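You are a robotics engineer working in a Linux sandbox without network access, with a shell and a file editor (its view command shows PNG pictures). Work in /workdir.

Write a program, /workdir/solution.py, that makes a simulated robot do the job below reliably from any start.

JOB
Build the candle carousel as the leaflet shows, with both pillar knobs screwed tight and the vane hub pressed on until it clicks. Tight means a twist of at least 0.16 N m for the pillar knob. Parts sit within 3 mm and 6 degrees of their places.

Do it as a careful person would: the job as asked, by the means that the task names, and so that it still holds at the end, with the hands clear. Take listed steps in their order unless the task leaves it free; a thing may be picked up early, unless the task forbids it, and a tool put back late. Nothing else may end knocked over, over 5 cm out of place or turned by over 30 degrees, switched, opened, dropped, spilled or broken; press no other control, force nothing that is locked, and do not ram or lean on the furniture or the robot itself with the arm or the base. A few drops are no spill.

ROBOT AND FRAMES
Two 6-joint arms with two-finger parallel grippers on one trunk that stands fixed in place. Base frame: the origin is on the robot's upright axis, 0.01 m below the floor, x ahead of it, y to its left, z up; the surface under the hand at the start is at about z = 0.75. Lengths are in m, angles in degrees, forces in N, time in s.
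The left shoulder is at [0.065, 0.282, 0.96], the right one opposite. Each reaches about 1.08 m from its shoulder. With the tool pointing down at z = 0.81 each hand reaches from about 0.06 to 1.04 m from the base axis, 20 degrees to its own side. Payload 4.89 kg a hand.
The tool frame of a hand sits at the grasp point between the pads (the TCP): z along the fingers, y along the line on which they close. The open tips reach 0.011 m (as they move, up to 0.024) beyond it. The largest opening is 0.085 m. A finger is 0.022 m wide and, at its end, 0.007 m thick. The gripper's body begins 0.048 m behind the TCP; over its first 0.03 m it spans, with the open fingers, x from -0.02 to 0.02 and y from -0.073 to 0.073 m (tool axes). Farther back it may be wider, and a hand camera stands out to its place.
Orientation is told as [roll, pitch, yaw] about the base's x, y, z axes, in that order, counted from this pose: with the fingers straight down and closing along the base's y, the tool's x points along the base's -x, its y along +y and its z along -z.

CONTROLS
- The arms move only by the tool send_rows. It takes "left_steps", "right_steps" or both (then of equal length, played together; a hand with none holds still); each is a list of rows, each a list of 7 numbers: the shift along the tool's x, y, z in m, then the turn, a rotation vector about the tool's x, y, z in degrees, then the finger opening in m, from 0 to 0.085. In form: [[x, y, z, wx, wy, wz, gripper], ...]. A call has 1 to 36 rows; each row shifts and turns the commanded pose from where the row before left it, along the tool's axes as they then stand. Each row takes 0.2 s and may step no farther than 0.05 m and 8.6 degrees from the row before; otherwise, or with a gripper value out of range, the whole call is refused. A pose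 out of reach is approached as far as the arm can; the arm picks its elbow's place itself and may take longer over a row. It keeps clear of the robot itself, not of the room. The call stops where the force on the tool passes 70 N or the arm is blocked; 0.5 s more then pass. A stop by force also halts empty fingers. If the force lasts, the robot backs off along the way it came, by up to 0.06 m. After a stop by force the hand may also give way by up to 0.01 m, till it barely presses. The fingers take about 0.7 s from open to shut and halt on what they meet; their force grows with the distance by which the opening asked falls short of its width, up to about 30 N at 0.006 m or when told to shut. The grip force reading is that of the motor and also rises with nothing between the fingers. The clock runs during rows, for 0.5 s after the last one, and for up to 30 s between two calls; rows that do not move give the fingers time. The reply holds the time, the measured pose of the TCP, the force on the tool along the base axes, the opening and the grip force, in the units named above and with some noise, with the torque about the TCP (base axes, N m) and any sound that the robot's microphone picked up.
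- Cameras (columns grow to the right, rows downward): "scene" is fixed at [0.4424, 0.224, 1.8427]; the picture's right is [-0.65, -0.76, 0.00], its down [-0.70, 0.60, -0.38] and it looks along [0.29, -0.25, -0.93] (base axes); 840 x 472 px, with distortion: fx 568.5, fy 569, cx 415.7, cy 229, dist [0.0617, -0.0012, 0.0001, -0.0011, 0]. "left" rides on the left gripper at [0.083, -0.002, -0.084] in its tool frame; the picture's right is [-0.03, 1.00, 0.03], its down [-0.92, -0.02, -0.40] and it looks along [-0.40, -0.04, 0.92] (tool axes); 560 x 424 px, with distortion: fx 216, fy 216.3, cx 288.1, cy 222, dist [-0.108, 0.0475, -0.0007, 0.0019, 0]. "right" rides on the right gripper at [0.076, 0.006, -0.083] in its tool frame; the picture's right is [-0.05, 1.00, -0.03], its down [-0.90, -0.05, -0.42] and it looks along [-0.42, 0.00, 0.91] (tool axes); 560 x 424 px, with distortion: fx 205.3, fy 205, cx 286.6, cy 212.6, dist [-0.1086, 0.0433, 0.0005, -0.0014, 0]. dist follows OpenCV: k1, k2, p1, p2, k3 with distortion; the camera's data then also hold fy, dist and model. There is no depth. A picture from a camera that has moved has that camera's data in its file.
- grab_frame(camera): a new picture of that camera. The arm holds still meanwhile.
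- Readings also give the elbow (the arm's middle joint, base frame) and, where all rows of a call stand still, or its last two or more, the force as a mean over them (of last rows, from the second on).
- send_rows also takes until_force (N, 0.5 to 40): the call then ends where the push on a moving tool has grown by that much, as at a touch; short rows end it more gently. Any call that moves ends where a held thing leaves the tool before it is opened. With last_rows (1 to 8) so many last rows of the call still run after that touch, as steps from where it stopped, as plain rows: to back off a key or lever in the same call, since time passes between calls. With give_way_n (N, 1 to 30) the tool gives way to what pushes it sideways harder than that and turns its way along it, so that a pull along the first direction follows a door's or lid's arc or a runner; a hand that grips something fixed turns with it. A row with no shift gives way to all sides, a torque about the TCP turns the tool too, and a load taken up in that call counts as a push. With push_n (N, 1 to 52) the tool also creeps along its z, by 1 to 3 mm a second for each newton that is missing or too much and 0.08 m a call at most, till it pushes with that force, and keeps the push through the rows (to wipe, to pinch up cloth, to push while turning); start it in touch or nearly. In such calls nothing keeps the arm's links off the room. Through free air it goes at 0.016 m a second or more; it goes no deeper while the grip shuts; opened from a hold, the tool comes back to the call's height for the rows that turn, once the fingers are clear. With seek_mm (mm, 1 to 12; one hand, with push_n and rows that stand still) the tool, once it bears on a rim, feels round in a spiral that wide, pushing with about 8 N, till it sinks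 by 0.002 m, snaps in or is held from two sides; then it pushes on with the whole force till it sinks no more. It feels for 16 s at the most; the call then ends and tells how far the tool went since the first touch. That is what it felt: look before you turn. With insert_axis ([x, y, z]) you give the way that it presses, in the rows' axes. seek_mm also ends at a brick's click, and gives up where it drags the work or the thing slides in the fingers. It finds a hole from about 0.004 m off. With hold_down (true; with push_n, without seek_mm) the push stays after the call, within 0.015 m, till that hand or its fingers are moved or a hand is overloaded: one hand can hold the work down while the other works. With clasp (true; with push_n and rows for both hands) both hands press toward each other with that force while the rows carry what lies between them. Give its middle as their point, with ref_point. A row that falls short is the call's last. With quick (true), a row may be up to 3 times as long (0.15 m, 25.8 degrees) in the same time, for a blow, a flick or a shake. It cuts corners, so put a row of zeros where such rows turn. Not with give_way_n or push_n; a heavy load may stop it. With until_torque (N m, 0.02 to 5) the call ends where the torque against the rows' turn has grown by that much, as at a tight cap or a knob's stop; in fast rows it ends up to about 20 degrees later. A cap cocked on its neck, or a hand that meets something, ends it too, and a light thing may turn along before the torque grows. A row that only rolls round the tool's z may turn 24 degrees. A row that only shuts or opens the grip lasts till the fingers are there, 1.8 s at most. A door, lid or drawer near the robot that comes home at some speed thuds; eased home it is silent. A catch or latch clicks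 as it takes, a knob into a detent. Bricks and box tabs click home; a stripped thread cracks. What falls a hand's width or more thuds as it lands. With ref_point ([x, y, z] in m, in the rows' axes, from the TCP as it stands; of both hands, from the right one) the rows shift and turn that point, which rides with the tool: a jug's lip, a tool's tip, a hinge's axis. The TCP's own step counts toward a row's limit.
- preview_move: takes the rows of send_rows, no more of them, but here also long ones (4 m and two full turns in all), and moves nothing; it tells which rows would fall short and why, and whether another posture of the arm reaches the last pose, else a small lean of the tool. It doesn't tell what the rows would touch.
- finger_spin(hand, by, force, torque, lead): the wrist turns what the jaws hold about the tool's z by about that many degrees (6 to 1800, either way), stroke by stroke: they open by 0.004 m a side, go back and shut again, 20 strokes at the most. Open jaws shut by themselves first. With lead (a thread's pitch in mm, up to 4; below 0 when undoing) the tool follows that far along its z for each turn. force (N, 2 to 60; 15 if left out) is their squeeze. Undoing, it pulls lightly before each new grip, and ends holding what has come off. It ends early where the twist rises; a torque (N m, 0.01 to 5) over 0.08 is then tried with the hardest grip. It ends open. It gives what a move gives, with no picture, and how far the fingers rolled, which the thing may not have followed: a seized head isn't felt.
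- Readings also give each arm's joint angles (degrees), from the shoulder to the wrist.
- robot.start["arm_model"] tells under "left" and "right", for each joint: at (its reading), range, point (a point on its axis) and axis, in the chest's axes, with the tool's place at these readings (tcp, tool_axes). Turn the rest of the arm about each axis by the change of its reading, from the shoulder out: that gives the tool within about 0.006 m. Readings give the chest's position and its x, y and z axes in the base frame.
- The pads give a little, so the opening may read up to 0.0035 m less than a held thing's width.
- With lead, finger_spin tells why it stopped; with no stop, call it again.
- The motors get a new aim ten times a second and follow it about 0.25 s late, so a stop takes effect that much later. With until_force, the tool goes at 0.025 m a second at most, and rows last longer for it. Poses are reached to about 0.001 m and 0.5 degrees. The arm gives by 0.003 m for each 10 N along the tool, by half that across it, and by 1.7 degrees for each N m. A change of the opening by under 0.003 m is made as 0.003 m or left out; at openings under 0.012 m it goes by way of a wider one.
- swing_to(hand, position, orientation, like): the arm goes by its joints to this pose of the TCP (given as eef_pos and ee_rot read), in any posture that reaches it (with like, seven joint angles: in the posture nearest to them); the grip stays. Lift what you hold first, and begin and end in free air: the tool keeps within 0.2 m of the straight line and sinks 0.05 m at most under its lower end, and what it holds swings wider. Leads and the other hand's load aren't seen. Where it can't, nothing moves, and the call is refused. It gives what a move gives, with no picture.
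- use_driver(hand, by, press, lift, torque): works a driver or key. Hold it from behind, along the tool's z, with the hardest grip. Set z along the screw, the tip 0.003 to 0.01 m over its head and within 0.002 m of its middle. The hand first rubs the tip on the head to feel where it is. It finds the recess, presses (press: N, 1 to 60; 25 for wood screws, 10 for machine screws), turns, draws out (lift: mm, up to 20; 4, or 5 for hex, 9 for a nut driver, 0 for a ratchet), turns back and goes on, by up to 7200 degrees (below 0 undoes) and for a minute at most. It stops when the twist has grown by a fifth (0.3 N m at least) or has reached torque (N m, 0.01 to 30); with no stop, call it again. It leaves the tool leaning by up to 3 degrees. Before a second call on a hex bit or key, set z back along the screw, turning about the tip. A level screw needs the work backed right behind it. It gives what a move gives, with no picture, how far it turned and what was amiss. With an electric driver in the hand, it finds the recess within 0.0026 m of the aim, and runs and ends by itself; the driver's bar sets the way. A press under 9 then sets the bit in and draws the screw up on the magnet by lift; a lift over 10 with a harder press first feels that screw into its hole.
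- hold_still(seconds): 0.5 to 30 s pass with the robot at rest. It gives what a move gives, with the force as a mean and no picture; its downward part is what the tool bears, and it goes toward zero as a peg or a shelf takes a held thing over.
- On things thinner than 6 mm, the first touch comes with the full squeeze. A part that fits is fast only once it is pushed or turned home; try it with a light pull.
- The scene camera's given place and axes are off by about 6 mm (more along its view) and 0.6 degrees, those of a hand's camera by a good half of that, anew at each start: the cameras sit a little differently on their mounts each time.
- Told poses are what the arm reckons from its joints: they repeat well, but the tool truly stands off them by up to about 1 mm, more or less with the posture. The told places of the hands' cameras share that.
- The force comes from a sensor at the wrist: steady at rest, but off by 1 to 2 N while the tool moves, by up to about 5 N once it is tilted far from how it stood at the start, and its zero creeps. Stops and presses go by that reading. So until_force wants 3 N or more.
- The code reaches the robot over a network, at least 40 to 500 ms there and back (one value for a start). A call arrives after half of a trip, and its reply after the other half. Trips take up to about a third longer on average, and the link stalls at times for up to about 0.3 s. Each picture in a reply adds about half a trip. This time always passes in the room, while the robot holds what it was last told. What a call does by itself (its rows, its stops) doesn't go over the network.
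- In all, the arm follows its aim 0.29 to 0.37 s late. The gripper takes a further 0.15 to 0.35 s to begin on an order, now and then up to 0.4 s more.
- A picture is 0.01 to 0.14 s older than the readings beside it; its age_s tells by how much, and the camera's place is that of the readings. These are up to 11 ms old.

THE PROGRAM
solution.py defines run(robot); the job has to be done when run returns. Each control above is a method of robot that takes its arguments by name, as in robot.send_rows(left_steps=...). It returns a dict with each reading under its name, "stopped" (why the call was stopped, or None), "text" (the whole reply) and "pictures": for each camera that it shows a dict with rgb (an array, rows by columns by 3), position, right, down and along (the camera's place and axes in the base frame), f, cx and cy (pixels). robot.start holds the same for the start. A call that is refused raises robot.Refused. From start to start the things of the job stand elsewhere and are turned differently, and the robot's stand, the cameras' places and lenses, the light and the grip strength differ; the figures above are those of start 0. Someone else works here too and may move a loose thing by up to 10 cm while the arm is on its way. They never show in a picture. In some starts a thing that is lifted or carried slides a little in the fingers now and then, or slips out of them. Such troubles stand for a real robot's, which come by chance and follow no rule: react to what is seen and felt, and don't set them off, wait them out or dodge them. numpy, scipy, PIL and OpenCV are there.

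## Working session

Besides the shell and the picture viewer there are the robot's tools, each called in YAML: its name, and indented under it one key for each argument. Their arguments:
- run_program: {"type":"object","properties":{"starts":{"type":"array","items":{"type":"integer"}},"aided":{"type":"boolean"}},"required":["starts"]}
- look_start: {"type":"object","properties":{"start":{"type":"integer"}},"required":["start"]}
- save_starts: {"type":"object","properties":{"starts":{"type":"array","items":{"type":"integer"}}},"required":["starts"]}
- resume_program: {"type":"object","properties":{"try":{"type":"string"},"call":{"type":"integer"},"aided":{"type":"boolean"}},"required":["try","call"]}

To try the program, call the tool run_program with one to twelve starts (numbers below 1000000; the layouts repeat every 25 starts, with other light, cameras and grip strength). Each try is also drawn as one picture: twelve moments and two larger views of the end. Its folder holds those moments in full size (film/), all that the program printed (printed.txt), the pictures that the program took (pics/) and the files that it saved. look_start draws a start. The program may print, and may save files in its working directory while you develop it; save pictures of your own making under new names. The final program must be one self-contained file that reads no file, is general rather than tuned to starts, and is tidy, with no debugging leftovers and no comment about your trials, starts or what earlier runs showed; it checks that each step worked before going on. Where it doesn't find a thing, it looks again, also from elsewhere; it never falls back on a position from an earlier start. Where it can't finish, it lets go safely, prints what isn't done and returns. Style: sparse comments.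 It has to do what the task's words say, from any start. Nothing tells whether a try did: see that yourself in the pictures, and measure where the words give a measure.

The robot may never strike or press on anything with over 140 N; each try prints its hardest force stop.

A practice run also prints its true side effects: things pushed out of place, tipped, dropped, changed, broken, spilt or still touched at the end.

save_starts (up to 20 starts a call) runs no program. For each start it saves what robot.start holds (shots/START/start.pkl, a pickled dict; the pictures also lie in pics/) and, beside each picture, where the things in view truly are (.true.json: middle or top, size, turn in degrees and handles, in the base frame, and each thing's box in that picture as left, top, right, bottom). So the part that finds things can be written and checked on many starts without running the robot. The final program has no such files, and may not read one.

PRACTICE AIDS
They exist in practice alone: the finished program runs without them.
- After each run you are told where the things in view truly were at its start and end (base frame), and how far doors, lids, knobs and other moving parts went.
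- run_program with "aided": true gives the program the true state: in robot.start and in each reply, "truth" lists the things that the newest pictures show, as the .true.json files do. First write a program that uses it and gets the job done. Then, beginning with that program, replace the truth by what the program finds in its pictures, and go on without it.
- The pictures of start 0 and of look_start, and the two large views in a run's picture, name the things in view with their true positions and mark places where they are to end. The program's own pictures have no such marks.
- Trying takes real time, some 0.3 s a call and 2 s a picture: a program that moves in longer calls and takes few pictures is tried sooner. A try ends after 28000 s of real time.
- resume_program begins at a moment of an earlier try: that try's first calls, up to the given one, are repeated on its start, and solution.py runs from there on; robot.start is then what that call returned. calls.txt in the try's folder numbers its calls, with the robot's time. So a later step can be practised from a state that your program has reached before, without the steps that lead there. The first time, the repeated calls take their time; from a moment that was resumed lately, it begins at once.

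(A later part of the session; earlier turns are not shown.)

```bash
            views, region = [], (point - 0.22, point + 0.22)
            for count in (3, 2, 0):
                for _ in range(count):
                    views.append(self.peer(point, views))
                if not count:
                    views, region = views + self.photograph(), TABLE
                known = Scene(scene.height, [t for t in scene.things if not t.lost and not t.rides(thing)])
                found = known.search(thing.kind, 1, views, region, [thing.pose])
                if found and (found[0].rating > SURE.get(thing.kind, 0.48) * (0.7 + count / 10)):
                    thing.alarms += norm(found[0].middle - thing.middle) < 4 * MM
                    thing.pose = min((found[0].pose @ spin for spin in spins(360, PERIOD.get(thing.kind, 360))),
                                     key=lambda pose: gap(pose, thing.pose)[1])
                    thing.lost = False
                    break
            else:
                raise Unfinished(f"a {thing.kind} is nowhere to be seen")

    def pick(self, move):
        arm, thing, grasp = move.arm, move.thing, move.grasp
        arm.grip = grasp.wide
        self.shunned.append(thing.pose @ move.hold)
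        self.travel(arm, backed(thing.pose @ move.hold), [thing.pose @ move.hold])
        for far, near in ((0.06, 0.02), (0.02, 0)):
            view = self.look(arm)
            thing.lost = not self.confirm(thing, [view]) and not thing.alarms
            self.audit(view)
            if any(t.lost for t in self.scene.things):
                self.shunned.pop()
                arm.move(backed(arm.aim, 0.06 - far))
                raise Trouble("something has been moved")
            goal = thing.pose @ move.hold
            arm.move(backed(goal, far))
            if not arm.move(backed(goal, near), until_force=6) and gap(arm.pose, goal)[0] > 2.5 * MM:
                arm.move(backed(goal))
                thing.lost = True
                raise Trouble(f"the fingers met something beside the {thing.kind}")
        arm.trim(grasp.pad, apply(goal, grasp.pad))
        arm.set_grip(0)
        if not -6 * MM < arm.opening - grasp.width < (2 if grasp.final else 6) * MM or arm.opening < 2.5 * MM:
            arm.set_grip(grasp.wide)
            arm.move(backed(goal))
            thing.lost = True
            raise Trouble(f"the {thing.kind} was not gripped properly")
        self.shunned.pop()
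        thing.attach(arm)
        arm.held, arm.grasp, arm.hold, arm.misses, thing.alarms = thing, grasp, move.hold, 0, 0
        arm.settle()
        arm.shift(Z * thing.sunk, 0.008)

    def release(self, arm):
        thing, grasp = arm.let_go(), arm.grasp
        arm.set_grip(arm.opening + min(8 * MM, grasp.wide - grasp.width))
        for back in (0.06, 0.04, 0.02):
            if arm.joints(backed(arm.aim, back)) is not None:
                arm.move(backed(arm.aim, back), 0.012)
                break

    def set_down(self, arm, goal):
        thing = arm.held
        pose = goal @ inverse(thing.local)
        if thing.kind in TOPS:
            end = shifted(pose, Z * thing.sunk)
            self.travel(self.other(arm), self.other(arm).rest)
            turns = arm.glide(arm.aim, end, 0.008, 3 * DEG)
            places = np.linspace(arm.aim[:3, 3], end[:3, 3], len(turns) + 1)[1:]
            if not arm.follow([shifted(turn, place - turn[:3, 3]) for turn, place in zip(turns, places)]):
                raise Trouble(f"the {thing.kind} met something")
        else:
            self.travel(arm, shifted(pose, Z * HOVER), [pose])
        arm.move(shifted(pose, -Z * 1.5 * MM), 2 * MM, until_force=3.5 + 3 * (thing.kind == "base"))
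        self.release(arm)
        thing.pose, thing.sunk = goal, min(thing.sunk, HOVER)
        thing.lost = not self.confirm(thing, [self.look(arm)]) or thing.kind == "crossbar" and lean(goal) > DEG

    def spots(self, thing, space):
        """Poses in which the thing could wait on the table, in easy reach of both arms."""
        floor = Floor(self.table, np.vstack([space.points, self.reserved]))
        rests = [{"vane": LYING_VANE, "turntable": resting("turntable", 0, 30)}.get(thing.kind, np.eye(4))]
        if thing.kind == "crossbar" and lean(thing.pose) > 30 * DEG:
            rests = [resting("crossbar", math.copysign(40, thing.pose[2, 1]))]
        reach = np.array([norm(floor.spots - arm.root[:2], axis=1) for arm in self.arms])
        wanted = [self.main, self.holder() or min(self.arms, key=lambda arm: norm(thing.place - arm.root))]
        costs = sum(ramp(reach[self.arms.index(arm)], 0.74, 1.14) * 8 for arm in wanted)
        costs += norm(floor.spots - thing.place[:2], axis=1)
        long = thing.kind in ("vane", "crossbar", "turntable")
        for spin, rest in itertools.product(spins(360, 30) if long else [np.eye(4)] * 4, rests):
            rest = spin @ shifted(rest, apply(rest, thing.shape.middle) * (-1, -1, 0))
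            room = floor.room(apply(rest, thing.shape.cloud))
            best = (costs + 2 * ramp(room, 0.06, 0.01) + 9 * (room < 0.012)).argmin()
            if room[best] >= 0.012:
                yield shifted(rest, (*floor.spots[best], self.scene.height))
            costs += (0.15 if long else 2) * (norm(floor.spots - floor.spots[best], axis=1) < 0.05)

    def blockers(self, thing):
        """The fewest loose things that must give way before this one can be gripped, and that grip."""
        loose = [t for t in self.scene.things if t.kind in (*LEAFLET, "rack") and not t.parent and t is not thing]
        move = self.space(thing, *loose).grip(self.arms, thing)
        if not move:
            raise Unfinished(f"there is no way to grip the {thing.kind}")
        for other in sorted(loose, key=lambda t: -t.shape.radius):
            rest = [t for t in loose if t is not other]
            space = self.space(thing, *rest)
            if space.cost(move.arm, thing.pose @ move.hold, move.grasp, thing.sunk, math.inf) < math.inf:
                loose = rest
            elif instead := space.grip(self.arms, thing):
                loose, move = rest, instead
        return loose, move

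    def shift_rack(self, rack, thing, ignored):
        """Moves a rack aside, by as little as lets the fingers at a thing beside it."""
        space, before, options = self.space(rack), rack.pose, []
        riders = [t for t in self.scene.things if t.kind in LEAFLET and self.space(*set(self.scene.things) - {t}).covers(rack)
                  and t.place[2] > self.scene.height + 18 * MM]
        around = apply(inverse(before), self.space(rack, *riders).points)
        crowding = rack.shape.contains(around, 3 * MM).sum()
        for radius, angle in itertools.product((20 * MM, 32 * MM), np.arange(0, 360, 30) * DEG):
            way = polar(radius, angle)
            bumps = max(rack.shape.contains(around - way * share, 3 * MM).sum() for share in (0.5, 1))
            rack.pose = before @ frame(way)
            if norm(rack.strayed + way) < RACK_LEEWAY and bumps <= crowding:
                move = self.space(thing, *ignored).grip(self.arms, thing)
                options.append(move and (move.cost + 30 * radius + bumps / 10, way))
        rack.pose = before
        best, move = cheapest(options), space.grip(self.arms, rack)
        if not (best and move):
            return False
        self.pick(move)
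        rack.strayed = rack.strayed + best[1]
        for rider in riders:
            rider.pose = shifted(rider.pose, before[:3, :3] @ best[1])
        self.set_down(move.arm, before @ frame(best[1]))
        thing.lost = True
        return True
EOF
python3 - <<'EOF'
s=open('/workdir/src/08_build.py').read()
def part(a,b): return s[s.index(a):s.index(b)]
out='''

# ---------------------------------------------------------------- building

'''+part('Seats = coll','PLUGS = ')+'''GUIDES = {"crossbar": ["turntable"], "knob": ["crossbar"], "hub": ["crossbar", "turntable"],
          "tree": ["turntable"], "snowman": ["turntable"], "vane": ["hub"]}
PLUGS = "tealight", "turntable", "vane"
SLACK = {"tealight": 3.3 * MM, "knob": 2.0 * MM, "hub": 4.5 * MM}
PLAY = {"base": freedom(3, 0, 0, 2), "turntable": freedom(0, 0, 2.5, 8), "crossbar": freedom(0.3, 0, 0, 0.2),
        "hub": freedom(0.7, 0.3, 0.5, 8)}
IN_FINGERS = np.array([3 * MM, 0.4 * MM, 3 * MM, 0.5 * DEG, 5 * DEG, 0.5 * DEG])
Rotor = collections.namedtuple("Rotor", "period grip_height grip_width")
ROTORS = {"turntable": Rotor(120, 138 * MM, 5.6 * MM), "hub": Rotor(60, 29.5 * MM, 14 * MM)}
SPINDLE_TIP = Z * 158 * MM
KNOB_TORQUE, KNOB_LEAD, KNOB_TRAVEL = 0.21, 1.25, 7.5 * MM
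DROOP = frame(Z * 0.3 * MM, Y * 3 * DEG)


class Builder(Worker):
    """Follows the leaflet."""

    def mounted(self, kind):
        return [t for t in self.scene.all(kind) if isinstance(t.parent, Thing)]

    def to_do(self):
        return [kind for kind in LEAFLET if len(self.mounted(kind)) < KIT[kind]]

    def build(self):
        self.survey()
        tries, inspected = collections.Counter(), False
        while self.to_do() or not inspected:
            step = (self.to_do() or ["inspection"])[0]
            tries[step] += 1
            if tries[step] > 24 + 8 * KIT.get(step, 0):
                raise Unfinished(f"too many tries at the {step}")
            try:
                self.find_lost()
                if not self.to_do():
                    inspected = self.inspect()
                elif self.base_is_handy(spare=-6 * MM * bool(self.mounted("tealight"))) or self.mounted("turntable"):
                    self.advance(step)
                else:
                    self.shift_base()
            except Trouble as trouble:
                print(f"Trying again: {trouble}.")

    def withdraw(self):
        """Puts down whatever is in hand and takes both arms clear."""
        if arm := self.holder():
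            with contextlib.suppress(Trouble, Unfinished):
                self.stage(arm.held)
        if arm := self.holder():
            with contextlib.suppress(Trouble):
                arm.shift(Z * (self.scene.height - arm.held.place[2]), 4 * MM, until_force=3)
                self.release(arm)
        for arm in self.arms * 2:
            with contextlib.suppress(Trouble):
                self.travel(arm, arm.rest)

    def inspect(self):
        hub, views = self.the("hub"), []
        for _ in range(2):
            views.append(self.peer(hub.place, views))
        self.locate(views, [self.the("base"), hub])
        for vane in self.mounted("vane"):
            self.check(vane, views, [self.the("base"), hub])
        return True

'''+part('    def base_is_handy(','    def shift_base(')+'''    def shift_base(self):
        """One step toward a base within reach: clears a part out of its way, or else carries it."""
        if arm := self.holder():
            return self.stage(arm.held)
        base = self.the("base")
        space = self.space(base, *self.mounted("tealight"))
        for place, blockers in self.sites(base):
            goals = [pose for spin in sorted(spins(180, 15), key=lambda spin: -spin[0, 0])
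                     if self.base_is_handy(pose := shifted(base.pose @ spin, place - base.place), 0.012)]
            move = goals and space.move(self.arms, base, base.pose, base.sunk, goals[:1], base.sunk, True)
            if move and blockers:
                self.reserved = np.vstack([apply(frame(p), base.shape.cloud) for p in np.linspace(base.place, place, 4)])
                return self.stage(blockers[0])
            if move:
                self.pick(move)
                return self.set_down(move.arm, move.goal)
        raise Unfinished("the base can't be brought within reach")

'''+part('    def sites(','    def advance(')+'''    def advance(self, kind):
        """One step toward the next part of this kind: picks one up, or sets the one in hand in place."""
        if arm := self.holder():
            wanted = arm.held.kind == kind
            if wanted and arm.grasp.final and arm.misses < 2:
                if put := self.delivery(arm, self.free_seats(kind), SEATS[kind].entry + HOVER):
                    return self.mount(arm, put[1])
            return self.stage(arm.held, onward=wanted)
        loose = [t for t in self.scene.all(kind) if not t.parent]
        loose.sort(key=lambda t: self.space(t).covers(t) + norm(t.place - self.the("base").place))
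        best = None
        for thing in loose:
            best = self.turning(thing, thing.pose, best[0] - 1 if best else math.inf) or best
            if best and best[0] < 4.5:
                break
        if best and best[1]:
            return self.turn_rotor(self.the(SEATS[kind].bearer), best[1])
        if best:
            return self.pick(best[2])
        return self.stage(next((t for t in loose if self.space(t).grip(self.arms, t)), loose[0]), onward=True)

    def delivery(self, arm, goals, rise):
        """(cost, goal) for the thing in hand. If it has slid, it may have to be let go a little above."""
        space, thing = self.space(arm.held), arm.held
        for short in (0, 2.5 * MM, 6 * MM)[:2 + (rise == HOVER)]:
            poses = [shifted(goal, Z * short) for goal in goals]
            if put := space.easiest(arm, thing.kind, arm.grasp, inverse(thing.local), poses, rise - short):
                return put[0], shifted(put[1], -Z * short)
        return None

'''+part('    def turning(','    def staging(').replace('ROTOR','ROTORS')+'''    def stage(self, thing, onward=False, depth=0):
        """Picks a thing up, or lays it down, on its way to a better spot on the table."""
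        arm, space, options = self.holder(), self.space(thing), []
        if thing.kind in TOPS:
            return self.set_down(arm, frame((*thing.place[:2], self.scene.height), Z * heading(thing.pose[:3, 0])))
        if not arm and not space.grip(self.arms, thing):
            return self.make_room(thing, depth)
        for spot in self.spots(thing, space):
            limit = min([40] + [cost for cost, _ in options])
            if arm:
                move = self.delivery(arm, [spot], HOVER)
            else:
                move = space.move(self.arms, thing, thing.pose, thing.sunk, [spot], HOVER, False, limit)
            if move:
                then = onward and self.turning(thing, spot, min(20, limit - move[0]))
                options.append((move[0] + (then[0] if then else 20 * onward), move))
        if not options:
            raise Unfinished(f"there is no way to lay the {thing.kind} down")
        move = cheapest(options)[1]
        return self.set_down(arm, move[1]) if arm else self.pick(move)

    def make_room(self, thing, depth):
        blockers, move = self.blockers(thing)
        parts = [t for t in blockers if t.kind != "rack"]
        if parts and depth < 2:
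            balls = move.arm.body(thing.pose @ move.hold)
            self.reserved = np.vstack([ring(ball[3] * share, 0, ball[:3]) for ball in balls[20:] for share in (0.5, 1)])
            return self.stage(parts[0], depth=depth + 1)
        if not any(self.shift_rack(rack, thing, set(blockers) - {rack}) for rack in blockers if rack not in parts):
            raise Unfinished(f"there is no room to grip the {thing.kind}")
        return None

    def turn_rotor(self, rotor, angle):
        before, (_, height, width) = rotor.local, ROTORS[rotor.kind]
        place = apply(rotor.pose, Z * (height + tip_reach(width)))
        arm = self.main
        pose = tool_pose(place, heading(place - arm.root) - angle / 2)
        arm.grip = width + 0.024
        self.travel(arm, shifted(pose, Z * 0.03), [turned(pose, Z * angle * k / 4, place) for k in range(5)])
        self.locate([self.look(arm)], [self.the("base"), rotor])
        place = apply(rotor.pose, Z * (height + tip_reach(width)))
        arm.move(shifted(pose, place - pose[:3, 3]), until_force=6)
        arm.set_grip(0)
        arm.move(turned(arm.aim, Z * angle, place))
        rotor.local = before @ frame(turn=Z * angle)
        arm.set_grip(width + 0.024)
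        arm.shift(Z * 0.03)
        self.locate([self.look(arm)], [self.the("base"), rotor])

'''+part('    def watch(','    def measure(').replace('LINKS + 1','ARM_BALLS')+'''    def riders(self, rotor):
        return [t for t in self.scene.things if t.parent is rotor and rotor.kind in ROTORS]

    def play(self, part):
        return freedom(0, 0, 0.1, 8) if part.kind == "turntable" and self.mounted("crossbar") else PLAY[part.kind]

    def measure(self, views, guides, thing=None):
        """Fits the guiding parts and the thing over them together, so that the cameras' errors cancel."""
        parts = [(t, t.local, np.eye(4), self.play(t)) for t in guides]
        if thing and thing.parent in self.arms:
            thing.parent.settle()
            pad = frame(thing.parent.grasp.pad)
            parts.append((thing, pad, inverse(pad) @ thing.local, IN_FINGERS))
        elif thing:
            parts.append((thing, thing.local, np.eye(4), freedom(1, 1, 3, 3)))
        tolds, sigmas = [view.told for view in views], np.array([part[3] for part in parts])

        def update(x):
            changes = np.zeros(sigmas.shape)
            changes[sigmas > 0] = x[3 * len(views):]
            for view, told, shift in zip(views, tolds, x[:3 * len(views)].reshape(-1, 3)):
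                view.told = shifted(told, shift)
            for (part, before, after, _), change in zip(parts, changes):
                part.local = before @ frame(change[:3], change[3:]) @ after

        shown = dict.fromkeys(t for part in parts for t in [part[0], *self.riders(part[0])])
        focus = thing and apply(thing.pose, np.array([Z * 0] + RODS * (thing.kind == "crossbar")) * MM)
        solve(list(itertools.product(shown, views)), update, [0.7 * MM] * 3 * len(views) + [*sigmas[sigmas > 0]],
              self.scene.things, COARSE, focus)
        return [agreement(part[0], views, self.scene.things) for part in parts]

    def locate(self, views, guides, thing=None):
        """Measures the guiding parts and a held thing, searching farther for whichever doesn't fit."""
        things, parts = self.scene.things, guides + [thing] * bool(thing)
        befores = [part.local for part in parts]
        scores = self.measure(views, guides, thing)
        for part, before, score in zip(parts, befores, scores):
            if score > 0.55:
                continue
            if part is thing:
                pad = frame(thing.parent.grasp.pad)
                starts = [pad @ frame((x * MM, 0, z * MM), Y * turn * DEG) @ inverse(pad) @ before
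                          for x, z, turn in itertools.product((-6, 0, 6), (0, 8), (-24, -10, 0, 10, 24))]
                axes, play = thing.parent.pose @ pad, IN_FINGERS
            else:
                period = ROTORS[part.kind].period if part.kind in ROTORS else 20
                starts = [before @ spin for spin in spins(period, period / 8)] * (part.kind != "crossbar")
                axes, play = part.pose, self.play(part)
            trials = [(-score - 0.06, part.local)]
            for part.local in starts:
                trials.append((-refine(part, views, play, things, axes, reaches=(8, 6, 4, 2)), part.local))
            part.local = cheapest(trials)[1]
        for rotor in [part for part in guides if self.riders(part)]:
            trials, fitted = [], rotor.local
            for angle in range(0, 360, ROTORS[rotor.kind].period):
                rotor.local = fitted @ frame(turn=Z * angle * DEG)
                fit = sum(rating(rider, views, things) for rider in self.riders(rotor))
                trials.append((0.25 * bool(angle) - fit, rotor.local))
            rotor.local = cheapest(trials)[1]
        if min(scores) <= 0.55 and self.measure(views, guides, thing)[0] < 0.3 and not guides[0].alarms:
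            guides[0].lost = True
            raise Trouble("the base has been moved")

    def mount(self, arm, goal):
        thing, kind = arm.held, arm.held.kind
        bearer, entry = self.the(SEATS[kind].bearer), SEATS[kind].entry
        guides = [self.the(name) for name in ["base", *GUIDES.get(kind, [])]]
        seat, pose = inverse(bearer.pose) @ goal, goal @ inverse(thing.local)
        hover, then = shifted(pose, Z * (entry + HOVER)), [pose, backed(pose)]
        aside = pose[:3, 1] * math.copysign(0.035, pose[:3, 1] @ (arm.root - pose[:3, 3]))
        then += {"crossbar": [shifted(hover, aside)], "knob": [pose @ spin for spin in spins(360, 30)]}.get(kind, [])
        self.shunned.append(pose)
        arm.misses, arm.clicks = arm.misses + 1, 0
        self.travel(arm, hover, then)
        cameras = self.watch(arm, goal[:3, 3] + Z * entry, then)

        def target():
            return bearer.pose @ seat

        def spindle():
            return shifted(target(), (apply(guides[1].pose, SPINDLE_TIP) - target()[:3, 3]) * (1, 1, 0))

        try:
            self.locate([self.look(camera) for camera in cameras], guides, thing)
            if kind == "crossbar":
                self.engage(cameras, guides, spindle, entry, 30 * MM, aside)
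                turntable, entry = guides.pop(), 22.5 * MM
                turntable.local = frame(turntable.local[:3, 3], Z * heading(turntable.local[:3, 0]))
            self.engage(cameras, guides, target, entry)
        except Trouble:
            if arm.held:
                arm.shift(Z * max(0, hover[2, 3] - arm.aim[2, 3]), 0.006)
            raise
        if kind == "hub":
            self.press_home(arm)
        if kind == "knob":
            self.tighten(arm)
        self.release(arm)
        thing.attach(bearer)
        thing.local = seat @ {"vane": DROOP, "knob": frame(-Z * KNOB_TRAVEL)}.get(kind, np.eye(4))
        views = [self.look(camera) for camera in cameras]
        if kind in ("knob", "hub"):
            self.locate(views, guides + [thing] * (kind == "hub"))
        else:
            self.check(thing, views, guides)
        self.start_afresh()
        for view in views:
            self.audit(view)

    def check(self, thing, views, guides):
        """Sees whether a mounted thing sits in its place. If not, it counts as loose again."""
        seat = thing.local
        for thorough in (False, True):
            if thorough:
                thing.local = seat
                self.locate(views, guides)
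            score = self.measure(views, guides, thing)[-1]
            off = inverse(seat) @ thing.local
            if score > (0.3 if thorough else 0.5) and norm(off[:3, 3]) < 3 * MM and lean(off) < 6 * DEG:
                thing.local = seat @ frame(turn=turn_of(off) * (thing.kind in PLAY))
                return
        thing.attach(None)
        thing.sunk, thing.lost = SEATS[thing.kind].entry + 12 * MM, score < 0.5
        raise Trouble(f"the {thing.kind} does not sit right")

    def engage(self, cameras, guides, target, entry, end=0.0, aside=0):
        """Lines the held thing up over its seat and lowers it by touch until it is `end` above it."""
        arm = cameras[0]
        thing = arm.held
        slack = SLACK.get(thing.kind, 2.3 * MM)

        def over(height, offset):
            pose = shifted(target(), Z * height + offset) @ inverse(thing.local)
            if arm.joints(pose) is None or gap(pose, arm.aim)[1] > 10 * DEG:
                arm.misses -= 0.6
                raise Trouble(f"the {thing.kind} or its seat has turned")
            arm.move(pose, 4 * MM, until_force=6)
            arm.trim(thing.local[:3, 3], target()[:3, 3] + offset)

        def left():
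            return thing.place[2] - target()[2, 3] - end

        for attempt in range(4):
            over(entry + 5 * MM, aside)
            self.locate([self.look(camera) for camera in cameras], guides, thing)
            over(entry + 3 * MM, polar(1.2 * MM * (attempt > 1), attempt * math.pi + arm.misses * 1.6))
            arm.shift(-Z * min(left() + 2.5 * MM * (not end), 0.024), 1.5 * MM, until_force=4.5)
            stalls = int(left() > entry - end - 1.5 * MM)
            while left() > (slack if stalls else 1.2 * MM) and stalls < 3:
                before = left()
                if stalls != 1:
                    far = left() > 0.02
                    arm.shift(-Z * (left() - 0.01 if far else left() + 2.5 * MM), (4 if far else 1.5) * MM,
                              until_force=7, give_way_n=2)
                elif SEATS[thing.kind].bearer == "base" and not end and (attempt or left() < entry - 4 * MM):
                    arm.seek()
                elif left() > entry - end - 1.5 * MM:
                    break
                stalls = stalls + 1 if before - left() < 1.5 * MM else 0
            if left() < slack:
                return
            arm.shift(Z * (entry - end + 5 * MM - left()), 0.006)
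        raise Trouble(f"the {thing.kind} does not go in")

    def press_home(self, arm):
        light = arm.force[2]
        for _ in range(18):
            if not arm.clicks and arm.force[2] - light < 52:
                arm.shift(-Z * 2 * MM)
        arm.move(seated := arm.pose)
        if not arm.clicks:
            if arm.shift(Z * 0.03, 2 * MM, until_force=5):
                raise Trouble("the hub did not click")
            arm.move(seated, 2 * MM)

    def tighten(self, arm):
        knob, top = arm.let_go(), arm.pose[2, 3]
        for _ in range(6):
            arm.spin(by=1800, force=15, torque=KNOB_TORQUE, lead=KNOB_LEAD)
            if arm.stopped:
                break
        if "torque asked" not in (arm.stopped or ""):
            raise Unfinished("a knob does not come tight")
        arm.held = knob


def run(robot):
    builder = Builder(robot)
    try:
        builder.build()
        print("The carousel is built.")
    except (Trouble, Unfinished, robot.Refused) as reason:
        print(f"Stopped, as {reason}. Not done: {', '.join(builder.to_do()) or 'the last look at the vanes'}.")
    builder.withdraw()
'''
open('/workdir/src/09_build.py','w').write(out)
import os; os.remove('/workdir/src/08_build.py')
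exec(open('/workdir/dev/ed.py').read())
sub('src/01',('import functools\n','import contextlib\nimport functools\n'))
sub('src/04',('''        self.rating, self.lost = 0.0, False
        self.sunk = {"turntable": 30, "pillar": 32}.get(kind, 18) * MM
''','''        self.rating, self.lost, self.alarms, self.strayed = 0.0, False, 0, np.zeros(3)
        self.sunk = {"turntable": 30, "pillar": 32, "base": 5, "rack": 2}.get(kind, 18) * MM
'''),('''    @property
    def place(self):''','''    def rides(self, other):
        return isinstance(self.parent, Thing) and (self.parent is other or self.parent.rides(other))

    @property
    def place(self):'''))
sub('src/05',('def search(self, kind, count, views, region=TABLE):','def search(self, kind, count, views, region=TABLE, hints=()):'),
('''            for thing in self.guesses(kind, chart, count + 7, fallen)[:24]:''','''            for thing in [Thing(kind, pose) for pose in hints] + self.guesses(kind, chart, count + 7, fallen)[:24]:'''))
sub('src/08',('''                    thing.pose = min((found[0].pose @ spin for spin in spins(360, PERIOD.get(thing.kind, 360))),
                                     key=lambda pose: gap(pose, thing.pose)[1])
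                    thing.lost = False
''','''                    flipped = thing.kind == "base" and found[0].pose[:3, 0] @ thing.pose[:3, 0] < 0
                    thing.pose, thing.lost = found[0].pose @ frame(turn=Z * math.pi * flipped), False
'''))
sub('dev/tplan',("        s.scene=s.S;","        s.scene=s.S; s.main=min(s.arms,key=lambda a:norm(s.the('turntable').place-a.root));"),
("    def audit(s,v): pass\n","""    def audit(s,v): pass
    def locate(s,*a): pass
    def find_lost(s):
        for t in s.scene.things: t.lost=False
"""),("if a.held.kind=='base' else ''","if a.held.kind=='base' else f'({norm(g[:3,3]-a.held.place)*100:.0f}cm)' if a.held.kind=='rack' else ''"),("B.build()","B.build(); B.withdraw()"))
sub('dev/instr',("def build_dummy" if 0 else "    log('END cpu","    log('END cpu"))
EOF
cd dev; time timeout 570 python3 tplan.py 100 101 105 106 107 108 110 111 112 118 121 123 2>&1 | sed -E 's/ (tea|kno|hub|pil|tre|sno)[LR][0-9]+\/[012].[0-9]( |$)/ /g; s/ (tea|kno|hub|pil|tre|sno)[LR][0-9]+\/[012].[0-9]( |$)/ /g' | cut -c1-600
```

```text
100 OK cpu46 t1141 p181 basR0/0.1v(1cm) teaR0/1.4 turR0/0.0 TW60 TW120 TW120 croR0/3.7 vanL41/3.5 vanL49/2.8 vanL35/2.8 vanL3/2.4 vanL38/5.0 racL12/0.6v(2cm) vanL16/4.3v vanR48/3.3 
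101 OK cpu60 t1188 p181 basR12/0.2v(7cm) teaR0/1.7 turR12/0.1 TW60 TW120 TW120 croR12/1.9 vanR10/2.0 vanR9/2.2 vanR40/2.2 vanL48/3.3 vanR33/3.4 racR12/0.4v(2cm) vanL5/3.5v vanR48/3.4 
105 OK cpu133 t1249 p191 basL0/0.1v(2cm) teaR12/2.0 turR0/0.0 treR25/2.1v TW120 TW120 croL0/1.2 knoR35/2.3v vanL15/1.8 vanL15/1.8 vanR35/2.3 vanL5/2.7v vanR35/2.5 vanL10/2.9v vanL35/2.7 racL0/0.1v(2cm) vanL11/3.0v vanR48/3.3 
106 OK cpu54 t1215 p185 croR12/1.9v basL0/0.1v(9cm) teaL12/1.7 turR12/0.1 treR35/3.4 TW-80 TW-120 croR0/1.1 vanL15/1.9 vanL15/2.0 vanL34/2.6 vanL34/2.7 vanL7/2.8v vanL35/2.6 racL0/0.1v(2cm) vanL6/2.7v vanL35/2.7 
107 FAIL there is no way to lay the vane down cpu56 t1082 p169 teaR0/0.9 turR0/0.0 TW-60 TW-60 croR0/1.1 vanR35/2.4 vanR41/1.9 vanR7/2.6v vanR35/2.3 vanR10/2.9v vanR35/2.4 vanR5/2.6v vanR35/2.6 
108 OK cpu60 t1145 p179 basL0/0.1v(7cm) teaR0/1.6 turR25/0.3 treR35/3.0 TW60 TW120 croL0/1.1 vanL15/1.7 vanL55/3.8 vanL35/2.1 vanL35/2.5 vanL10/2.2 racL12/0.2v(2cm) vanL5/2.8v vanL48/3.3 
110 OK cpu48 t1175 p180 teaR12/1.2 turR0/0.0 TW80 TW120 croR0/1.3 vanR9/2.4 vanR15/1.8 TW-40 vanR47/3.4 TW-40 vanR10/2.3 vanL5/2.8v vanR35/2.6 vanL24/4.7v vanR48/3.3 
111 OK cpu62 t1176 p179 teaR0/0.9 turR0/0.1 TW-100 TW-120 pilR35/1.5!nowatch croL12/1.9 vanL47/2.2 vanL19/2.3 vanL36/2.5 vanL6/2.7v vanR35/2.5 vanL9/3.5v vanR35/2.5 racR0/0.1v(2cm) vanR6/2.6v vanR35/2.7 
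112 FAIL there is no way to lay the vane down cpu92 t1061 p158 teaR0/0.9 turR0/0.0 treL45/4.3v TW-80 TW-120 croR0/1.3 knoR25/2.1v vanR9/2.0 vanR22/2.8 vanL49/3.1 vanL48/3.5 
118 OK cpu54 t1337 p197 croR0/1.8v teaL0/0.1v teaL0/0.2v hubR12/0.1v vanL35/3.0v basL12/0.2v(22cm) teaL12/1.1 turR55/3.9 TW60 TW-120 pilR65/4.0 croR0/1.4 vanL15/1.6 vanL15/1.7 vanL35/2.4 vanL10/2.9v vanL41/2.2 vanL9/3.9v vanR35/2.7 vanL13/3.0v vanL35/2.6 
121 OK cpu74 t1251 p191 basR12/0.2v(6cm) teaR25/1.4 turR12/0.1 TW60 TW120 croR12/1.6 knoR25/1.8v vanL42/3.4 vanL40/2.2 vanL9/2.1 vanL23/4.5v vanR35/2.6 racL0/0.1v(2cm) vanL4/2.8v vanR35/2.9 racL0/0.1v(2cm) vanL5/2.7v vanL35/3.1 
123 FAIL there is no way to grip the vane cpu25 t1043 p165 basR0/0.0v(3cm) teaR0/1.7 turR0/0.0 TW120 TW120 croR0/1.3 vanR41/1.9 vanR13/2.2 vanL48/2.8 vanL29/3.3 TW-40 vanL48/3.7 
real	6m42.031s
user	12m46.730s
sys	0m0.904s
```

```bash
cd /workdir && wc -l src/*.py && cat src/01_geom.py src/02_shapes.py src/03_parts.py
```

```text
   101 src/01_geom.py
   103 src/02_shapes.py
    96 src/03_parts.py
   225 src/04_vision.py
   280 src/05_find.py
   192 src/06_arm.py
   256 src/07_plan.py
   297 src/08_work.py
   456 src/09_build.py
  2006 total
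"""Builds the candle carousel with two arms.

The parts are found by fitting their shapes to edges in the hand cameras'
pictures. Each is measured again in the fingers, set in place by touch, and
checked by sight before the next step of the leaflet begins.
"""
import collections
import contextlib
import functools
import heapq
import itertools
import math
import re

import cv2
import numpy as np
from scipy.spatial import ConvexHull, cKDTree
from scipy.spatial.distance import cdist
from scipy.spatial.transform import Rotation

cv2.setNumThreads(1)

MM = 0.001
DEG = math.pi / 180
X, Y, Z = np.eye(3)
norm = np.linalg.norm


class Trouble(Exception):
    """A step did not work."""


class Unfinished(Exception):
    """The job can't be finished."""


# ---------------------------------------------------------------- geometry

def frame(place=(0, 0, 0), turn=(0, 0, 0)):
    pose = np.eye(4)
    pose[:3, :3] = cv2.Rodrigues(np.asarray(turn, float))[0]
    pose[:3, 3] = place
    return pose


def inverse(pose):
    back = np.eye(4)
    back[:3, :3] = pose[:3, :3].T
    back[:3, 3] = -pose[:3, 3] @ pose[:3, :3]
    return back


def apply(pose, points):
    return np.asarray(points, float) @ pose[:3, :3].T + pose[:3, 3]


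def shifted(pose, by):
    moved = pose.copy()
    moved[:3, 3] += by
    return moved


def turned(pose, turn, about):
    return frame(about, turn) @ frame(-np.asarray(about)) @ pose


def turn_of(pose):
    return Rotation.from_matrix(pose[:3, :3]).as_rotvec()


def unit(v):
    return v / (norm(v, axis=-1, keepdims=True) + 1e-12)


def swing(a, b):
    """The shortest turn that takes direction a to direction b."""
    axis = np.cross(a, b)
    return unit(axis) * math.atan2(norm(axis), a @ b)


def heading(v):
    return math.atan2(v[1], v[0])


def polar(radius, angle, z=0.0):
    return np.array([radius * math.cos(angle), radius * math.sin(angle), z])


def wrap(angle, period=2 * math.pi):
    return (angle + period / 2) % period - period / 2


def lean(pose):
    return math.acos(np.clip(pose[2, 2], -1, 1))


def spread(a, b, spacing):
    count = max(1, round(norm(b - a) / spacing))
    return a + np.outer((np.arange(count) + 0.5) / count, b - a)


# ------------------------------------------------------------------ shapes
# Shapes are written in millimetres.

def ring(radius, z, at=(0, 0, 0), sides=24):
    return np.array([polar(radius, 2 * math.pi * k / sides, z) for k in range(sides)]) + at


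def lathe(*profile, at=(0, 0, 0), sides=24):
    return np.vstack([ring(r, z, at, sides) for r, z in profile])


def block(xs, ys, zs):
    return np.array(list(itertools.product(xs, ys, zs)), float)


def square(half, at, angle=0.0):
    return apply(frame(at, Z * (angle + 45 * DEG)), ring(half * math.sqrt(2), 0, sides=4))


def thin(points, spacing):
    return np.unique(np.floor(points / spacing), axis=0, return_index=True)[1]


class Shape:
    """Convex pieces, each with a colour; the outlines of holes in their tops; and low walls on them."""

    def __init__(self, pieces, holes=(), walls=(), spacing=1.5 * MM):
        self.pieces, self.painted, edges, skin = [], [], [], []
        random = np.random.default_rng(0)
        for colour, corners in pieces:
            hull = ConvexHull(corners * MM)
            points, normals = hull.points, hull.equations[:, :3]
            middle = (points.min(0) + points.max(0)) / 2
            planes = np.unique(hull.equations.round(6), axis=0)
            self.pieces.append((planes, middle, norm(points - middle, axis=1).max()))
            self.painted.append((colour, points))
            for i, k in itertools.product(range(len(normals)), range(3)):
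                j = hull.neighbors[i, k]
                if i < j and normals[i] @ normals[j] < 0.9999:
                    a, b = points[np.delete(hull.simplices[i], k)]
                    sharp = normals[i] @ normals[j] < 0.5
                    edges += [[*p, *unit(b - a), *normals[i], *normals[j], sharp]
                              for p in spread(a, b, spacing)]
            triangles = points[hull.simplices]
            areas = norm(np.cross(triangles[:, 1] - triangles[:, 0], triangles[:, 2] - triangles[:, 0]), axis=1)
            chosen = random.choice(len(areas), round(hull.area / spacing ** 2), p=areas / areas.sum())
            dots = (triangles[chosen] * random.dirichlet((1, 1, 1), len(chosen))[..., None]).sum(1)
            skin.append(np.column_stack([dots, normals[chosen], np.full(len(chosen), colour)]))
        for outline in holes:
            for a, b in zip(outline * MM, np.roll(outline, 1, 0) * MM):
                edges += [[*p, *unit(b - a), *Z, *Z, 1] for p in spread(a, b, spacing * 0.7)]
        for outline, height in walls:
            for a, b in zip(outline * MM, np.roll(outline, -1, 0) * MM):
                face = np.cross(unit(b - a), Z)
                edges += [[*p + Z * z, *unit(b - a), *shown, *shown, 1]
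                          for p in spread(a, b, spacing) for z, shown in ((0, face), (height * MM, -face))]
        edges = np.array(edges)
        self.points, self.tangents = edges[:, 0:3], edges[:, 3:6]
        self.faces, self.sharp = (edges[:, 6:9], edges[:, 9:12]), edges[:, 12] > 0
        self.middle = (self.points.min(0) + self.points.max(0)) / 2
        self.radius = norm(self.points - self.middle, axis=1).max()
        skin = random.permutation(np.vstack(skin))
        skin = skin[thin(skin[:, :3], 3 * MM)]
        skin = random.permutation(skin[~self.contains(skin[:, :3] + 0.2 * MM * skin[:, 3:6])])
        self.skin, self.normals, self.colours = skin[:, :3], skin[:, 3:6], skin[:, 6].astype(int)
        cloud = np.vstack([self.points[self.sharp], self.skin])
        self.cloud = cloud[thin(cloud, min(8 * MM, 3 * MM + self.radius / 40))]

    def contains(self, points, margin=0.0):
        inside = np.zeros(len(points), bool)
        for planes, middle, radius in self.pieces:
            near = np.flatnonzero(norm(points - middle, axis=1) < radius + margin)
            inside[near] |= (points[near] @ planes[:, :3].T + planes[:, 3] < margin).all(1)
        return inside

    def lit(self, pose):
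        """Indices of coloured skin points, mostly of those that face the light above."""
        upward = self.normals @ pose[2, :3] + 0.05 > (np.arange(len(self.skin)) * 0.618034) % 1
        return np.flatnonzero(upward & (self.colours <= BROWN))

    def outline(self, eye, spacing):
        """Indices of the edge points that show from the eye."""
        view = eye - self.points
        a, b = ((face * view).sum(1) > 0 for face in self.faces)
        chosen = np.flatnonzero((a != b) | (a & self.sharp))
        if spacing > 1.5 * MM:
            chosen = chosen[(chosen * 0.618034) % 1 < 1.5 * MM / spacing]
        return chosen[~self.hides(eye, self.points[chosen], -0.15 * MM)]

    def hides(self, eye, points, margin):
        hidden = np.zeros(len(points), bool)
        rays = unit(points - eye)
        for planes, middle, radius in self.pieces:
            to = middle - eye
            near = np.flatnonzero(~hidden & (to @ to - (rays @ to) ** 2 < (radius + 2 * margin) ** 2))
            if len(near):
                start = planes[:, :3] @ eye + planes[:, 3] - margin
                end = points[near] @ planes[:, :3].T + planes[:, 3] - margin
                cut = start / (start - end + 1e-15)
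                enters = np.where(start > 0, np.where(end < 0, cut, 2), 0).max(1)
                leaves = np.where((start <= 0) & (end > 0), cut, 1).min(1)
                hidden[near] = enters < leaves
        return hidden


WOOD, WHITE, RED, GREEN, BROWN, BLACK, BRASS, STEEL = range(8)
CUPS = [polar(75, (45 + 90 * k) * DEG, 22) for k in range(4)]
RODS = [polar(74, 180 * k * DEG) for k in range(2)]
PEGS = [polar(27, 120 * k * DEG, 29) for k in range(3)]
BLADE = np.vstack([block([x], (-half, half), (-0.4, 0.4))
                   for x, half in ((34, 7.2), (86.6, 21.1), (91.4, 18.8), (97.7, 4.5))])
PILLAR_END = [(11.8, 0), (11.8, 7.3), (8.8, 10.6)], [(8.8, 10.6), (10.9, 14), (9, 18)]
SHAPES = {
    "base": Shape(
        [(WOOD, lathe((105, 17), (105, 19.5), (103.2, 22), sides=72)), (BRASS, lathe((9, 22), (9, 40)))]
        + [(BRASS, lathe((3, 22), (3, 154.5), (2, 156), at=rod, sides=12)) for rod in RODS],
        [ring(4, 40)], [(wall, 5.5) for cup in CUPS for wall in (ring(23.1, 0, cup), ring(19.9, 0, cup)[::-1])]),
    "tealight": Shape([(WHITE, lathe((19, 0), (19, 16), sides=36))]),
    "turntable": Shape(
        [(WHITE, lathe((42, 23), (42, 29), sides=48)), (RED, lathe((6.4, 29), (6.9, 80), (6.6, 104))),
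         (STEEL, lathe((2.8, 104), (2.8, 152), (1, 158), sides=12)),
         (BRASS, lathe((1.5, 0), (3, 3), (3, 23), sides=12))]
        + [(BRASS, lathe((2.3, 0), (2.3, 8), (1.5, 10.3), at=peg, sides=12)) for peg in PEGS]),
    "tree": Shape(
        [(BROWN, lathe((10.3, 0), (10.3, 17))), (GREEN, lathe((12.4, 17), (6.9, 30.7))),
         (GREEN, lathe((10.4, 30.7), (4.7, 44))), (GREEN, lathe((7.4, 44), (0.5, 60)))]),
    "snowman": Shape(
        [(BROWN, lathe((10.3, 0), (10.3, 17))),
         (WHITE, lathe((9.3, 17), (11.3, 20), (12.1, 25), (10.3, 31), (4.8, 37))),
         (WHITE, lathe((5, 37), (8.6, 40.5), (9, 45), (6.8, 49.5), (5, 50.2))),
         (BLACK, lathe((8.9, 50.2), (8.9, 51.7))), (BLACK, lathe((5.4, 51.7), (5.4, 60)))]),
    "pillar": Shape(
        [(BROWN, lathe(*[(r, abs(end - z)) for r, z in profile])) for end in (0, 112) for profile in PILLAR_END]
        + [(BROWN, lathe((9, 18), (9.7, 56), (9, 94)))], [ring(4.4, 112, sides=12)]),
    "crossbar": Shape(
        [(WOOD, block((-88.2, 88.2), (-12.2, 12.2), (0, 12)))],
        [ring(3.3, 12, at, 12) for at in RODS + [(0, 0, 0)]]),
    "knob": Shape([(RED, lathe((8.8, 0), (12.6, 5.5), (12.7, 11), (11.5, 16), (8.6, 19.5), (3.5, 22)))]),
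    "hub": Shape(
        [(RED, lathe((29.2, 0), (29.2, 14.7), sides=36)), (BRASS, lathe((7, 14.7), (7, 32.7), (3, 39)))],
        [square(3.95, polar(20, 60 * k * DEG, 14.7), 60 * k * DEG) for k in range(6)]),
    "vane": Shape(
        [(WOOD, block((-5.2, 34), (-5.9, 5.9), (0, 11.8))),
         (WOOD, np.vstack([square(half, Z * z) for half, z in ((3.9, 0), (3.9, -9.3), (2.7, -11.3))])),
         (WOOD, apply(frame(Z * 6, X * 32 * DEG), BLADE))]),
    "rack": Shape([(WOOD, block((-24, 24), (-100, 100), (0, 20)))],
                  [square(4.1, (-10, y, 20)) for y in (-72, 0, 72)]),
    "stand": Shape([(WOOD, block((-44.4, 44.4), (-99.2, 99.2), (0, 11.5)))]),
    "leaflet": Shape([(WHITE, apply(frame(turn=Y * 30 * DEG), block((0, 1), (-210, 210), (1, 297))))],
                     spacing=4 * MM),
}
STAND_PEGS = block([0], (-78, -50, -29, 29, 50, 78), (20, 27, 34)) * MM
SHAPES["stand"].cloud = np.vstack([SHAPES["stand"].cloud, STAND_PEGS])


def tip_reach(opening):
    return math.sqrt(0.0575 ** 2 - (opening / 2 - 0.0057) ** 2) - 0.0337


def hand_boxes(opening, lens):
    """The hand as boxes (pose, half size) in its tool frame; the fingertips come first."""
    tip, half = tip_reach(opening), opening / 2

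    def link(a, b, width, thickness):
        a, b = np.array(a, float), np.array(b, float)
        return frame((a + b) / 2, swing(Z, unit(b - a))), np.array([width, thickness, norm(b - a)]) / 2

    boxes = [link((0, s * (half + 0.0037), tip - 0.0375), (0, s * (half + 0.0037), tip), 0.022, 0.0074)
             for s in (1, -1)]
    for s in (1, -1):
        knuckle = (0, s * 0.062, -0.070 - 0.24 * opening)
        boxes += [link((0, s * (half + 0.010), tip - 0.048), (0, s * (half + 0.010), tip - 0.006), 0.017, 0.007),
                  link((0, s * (half + 0.018), tip - 0.060), (0, s * (half + 0.018), tip - 0.039), 0.028, 0.036),
                  link((0, s * 0.0132, -0.078), (0, s * (half + 0.0085), tip - 0.039), 0.039, 0.014),
                  link(knuckle, (0, s * (half + 0.028), tip - 0.046), 0.028, 0.014)]
    camera = lens @ frame((0, 0, -0.012))
    return boxes + [link((0, 0, -0.110), (0, 0, -0.049), 0.040, 0.086),
                    link((-0.047, 0, -0.126), (-0.047, 0, -0.082), 0.024, 0.038),
                    link((0.036, 0, -0.126), camera[:3, 3], 0.012, 0.024),
                    (camera, np.array([0.015, 0.018, 0.014]))]


class Hand:
    """The hand at one opening."""

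    def __init__(self, opening, lens):
        boxes = hand_boxes(opening, lens)
        self.axes = np.hstack([pose[:3, :3] for pose, _ in boxes])
        self.middles = np.hstack([pose[:3, 3] @ pose[:3, :3] for pose, _ in boxes])
        self.halves = np.hstack([half for _, half in boxes])
        self.corners = np.array([apply(pose, block(*zip(-half, half))) for pose, half in boxes])

    def shape(self):
        return Shape([(BLACK, corners / MM) for corners in self.corners[:12]], spacing=1.0)

    def gaps(self, points):
        outside = abs(self.axes.T @ points.T - self.middles[:, None]) - self.halves[:, None]
        return outside.reshape(len(self.corners), 3, len(points)).max(1).min(1, initial=0.025)
```

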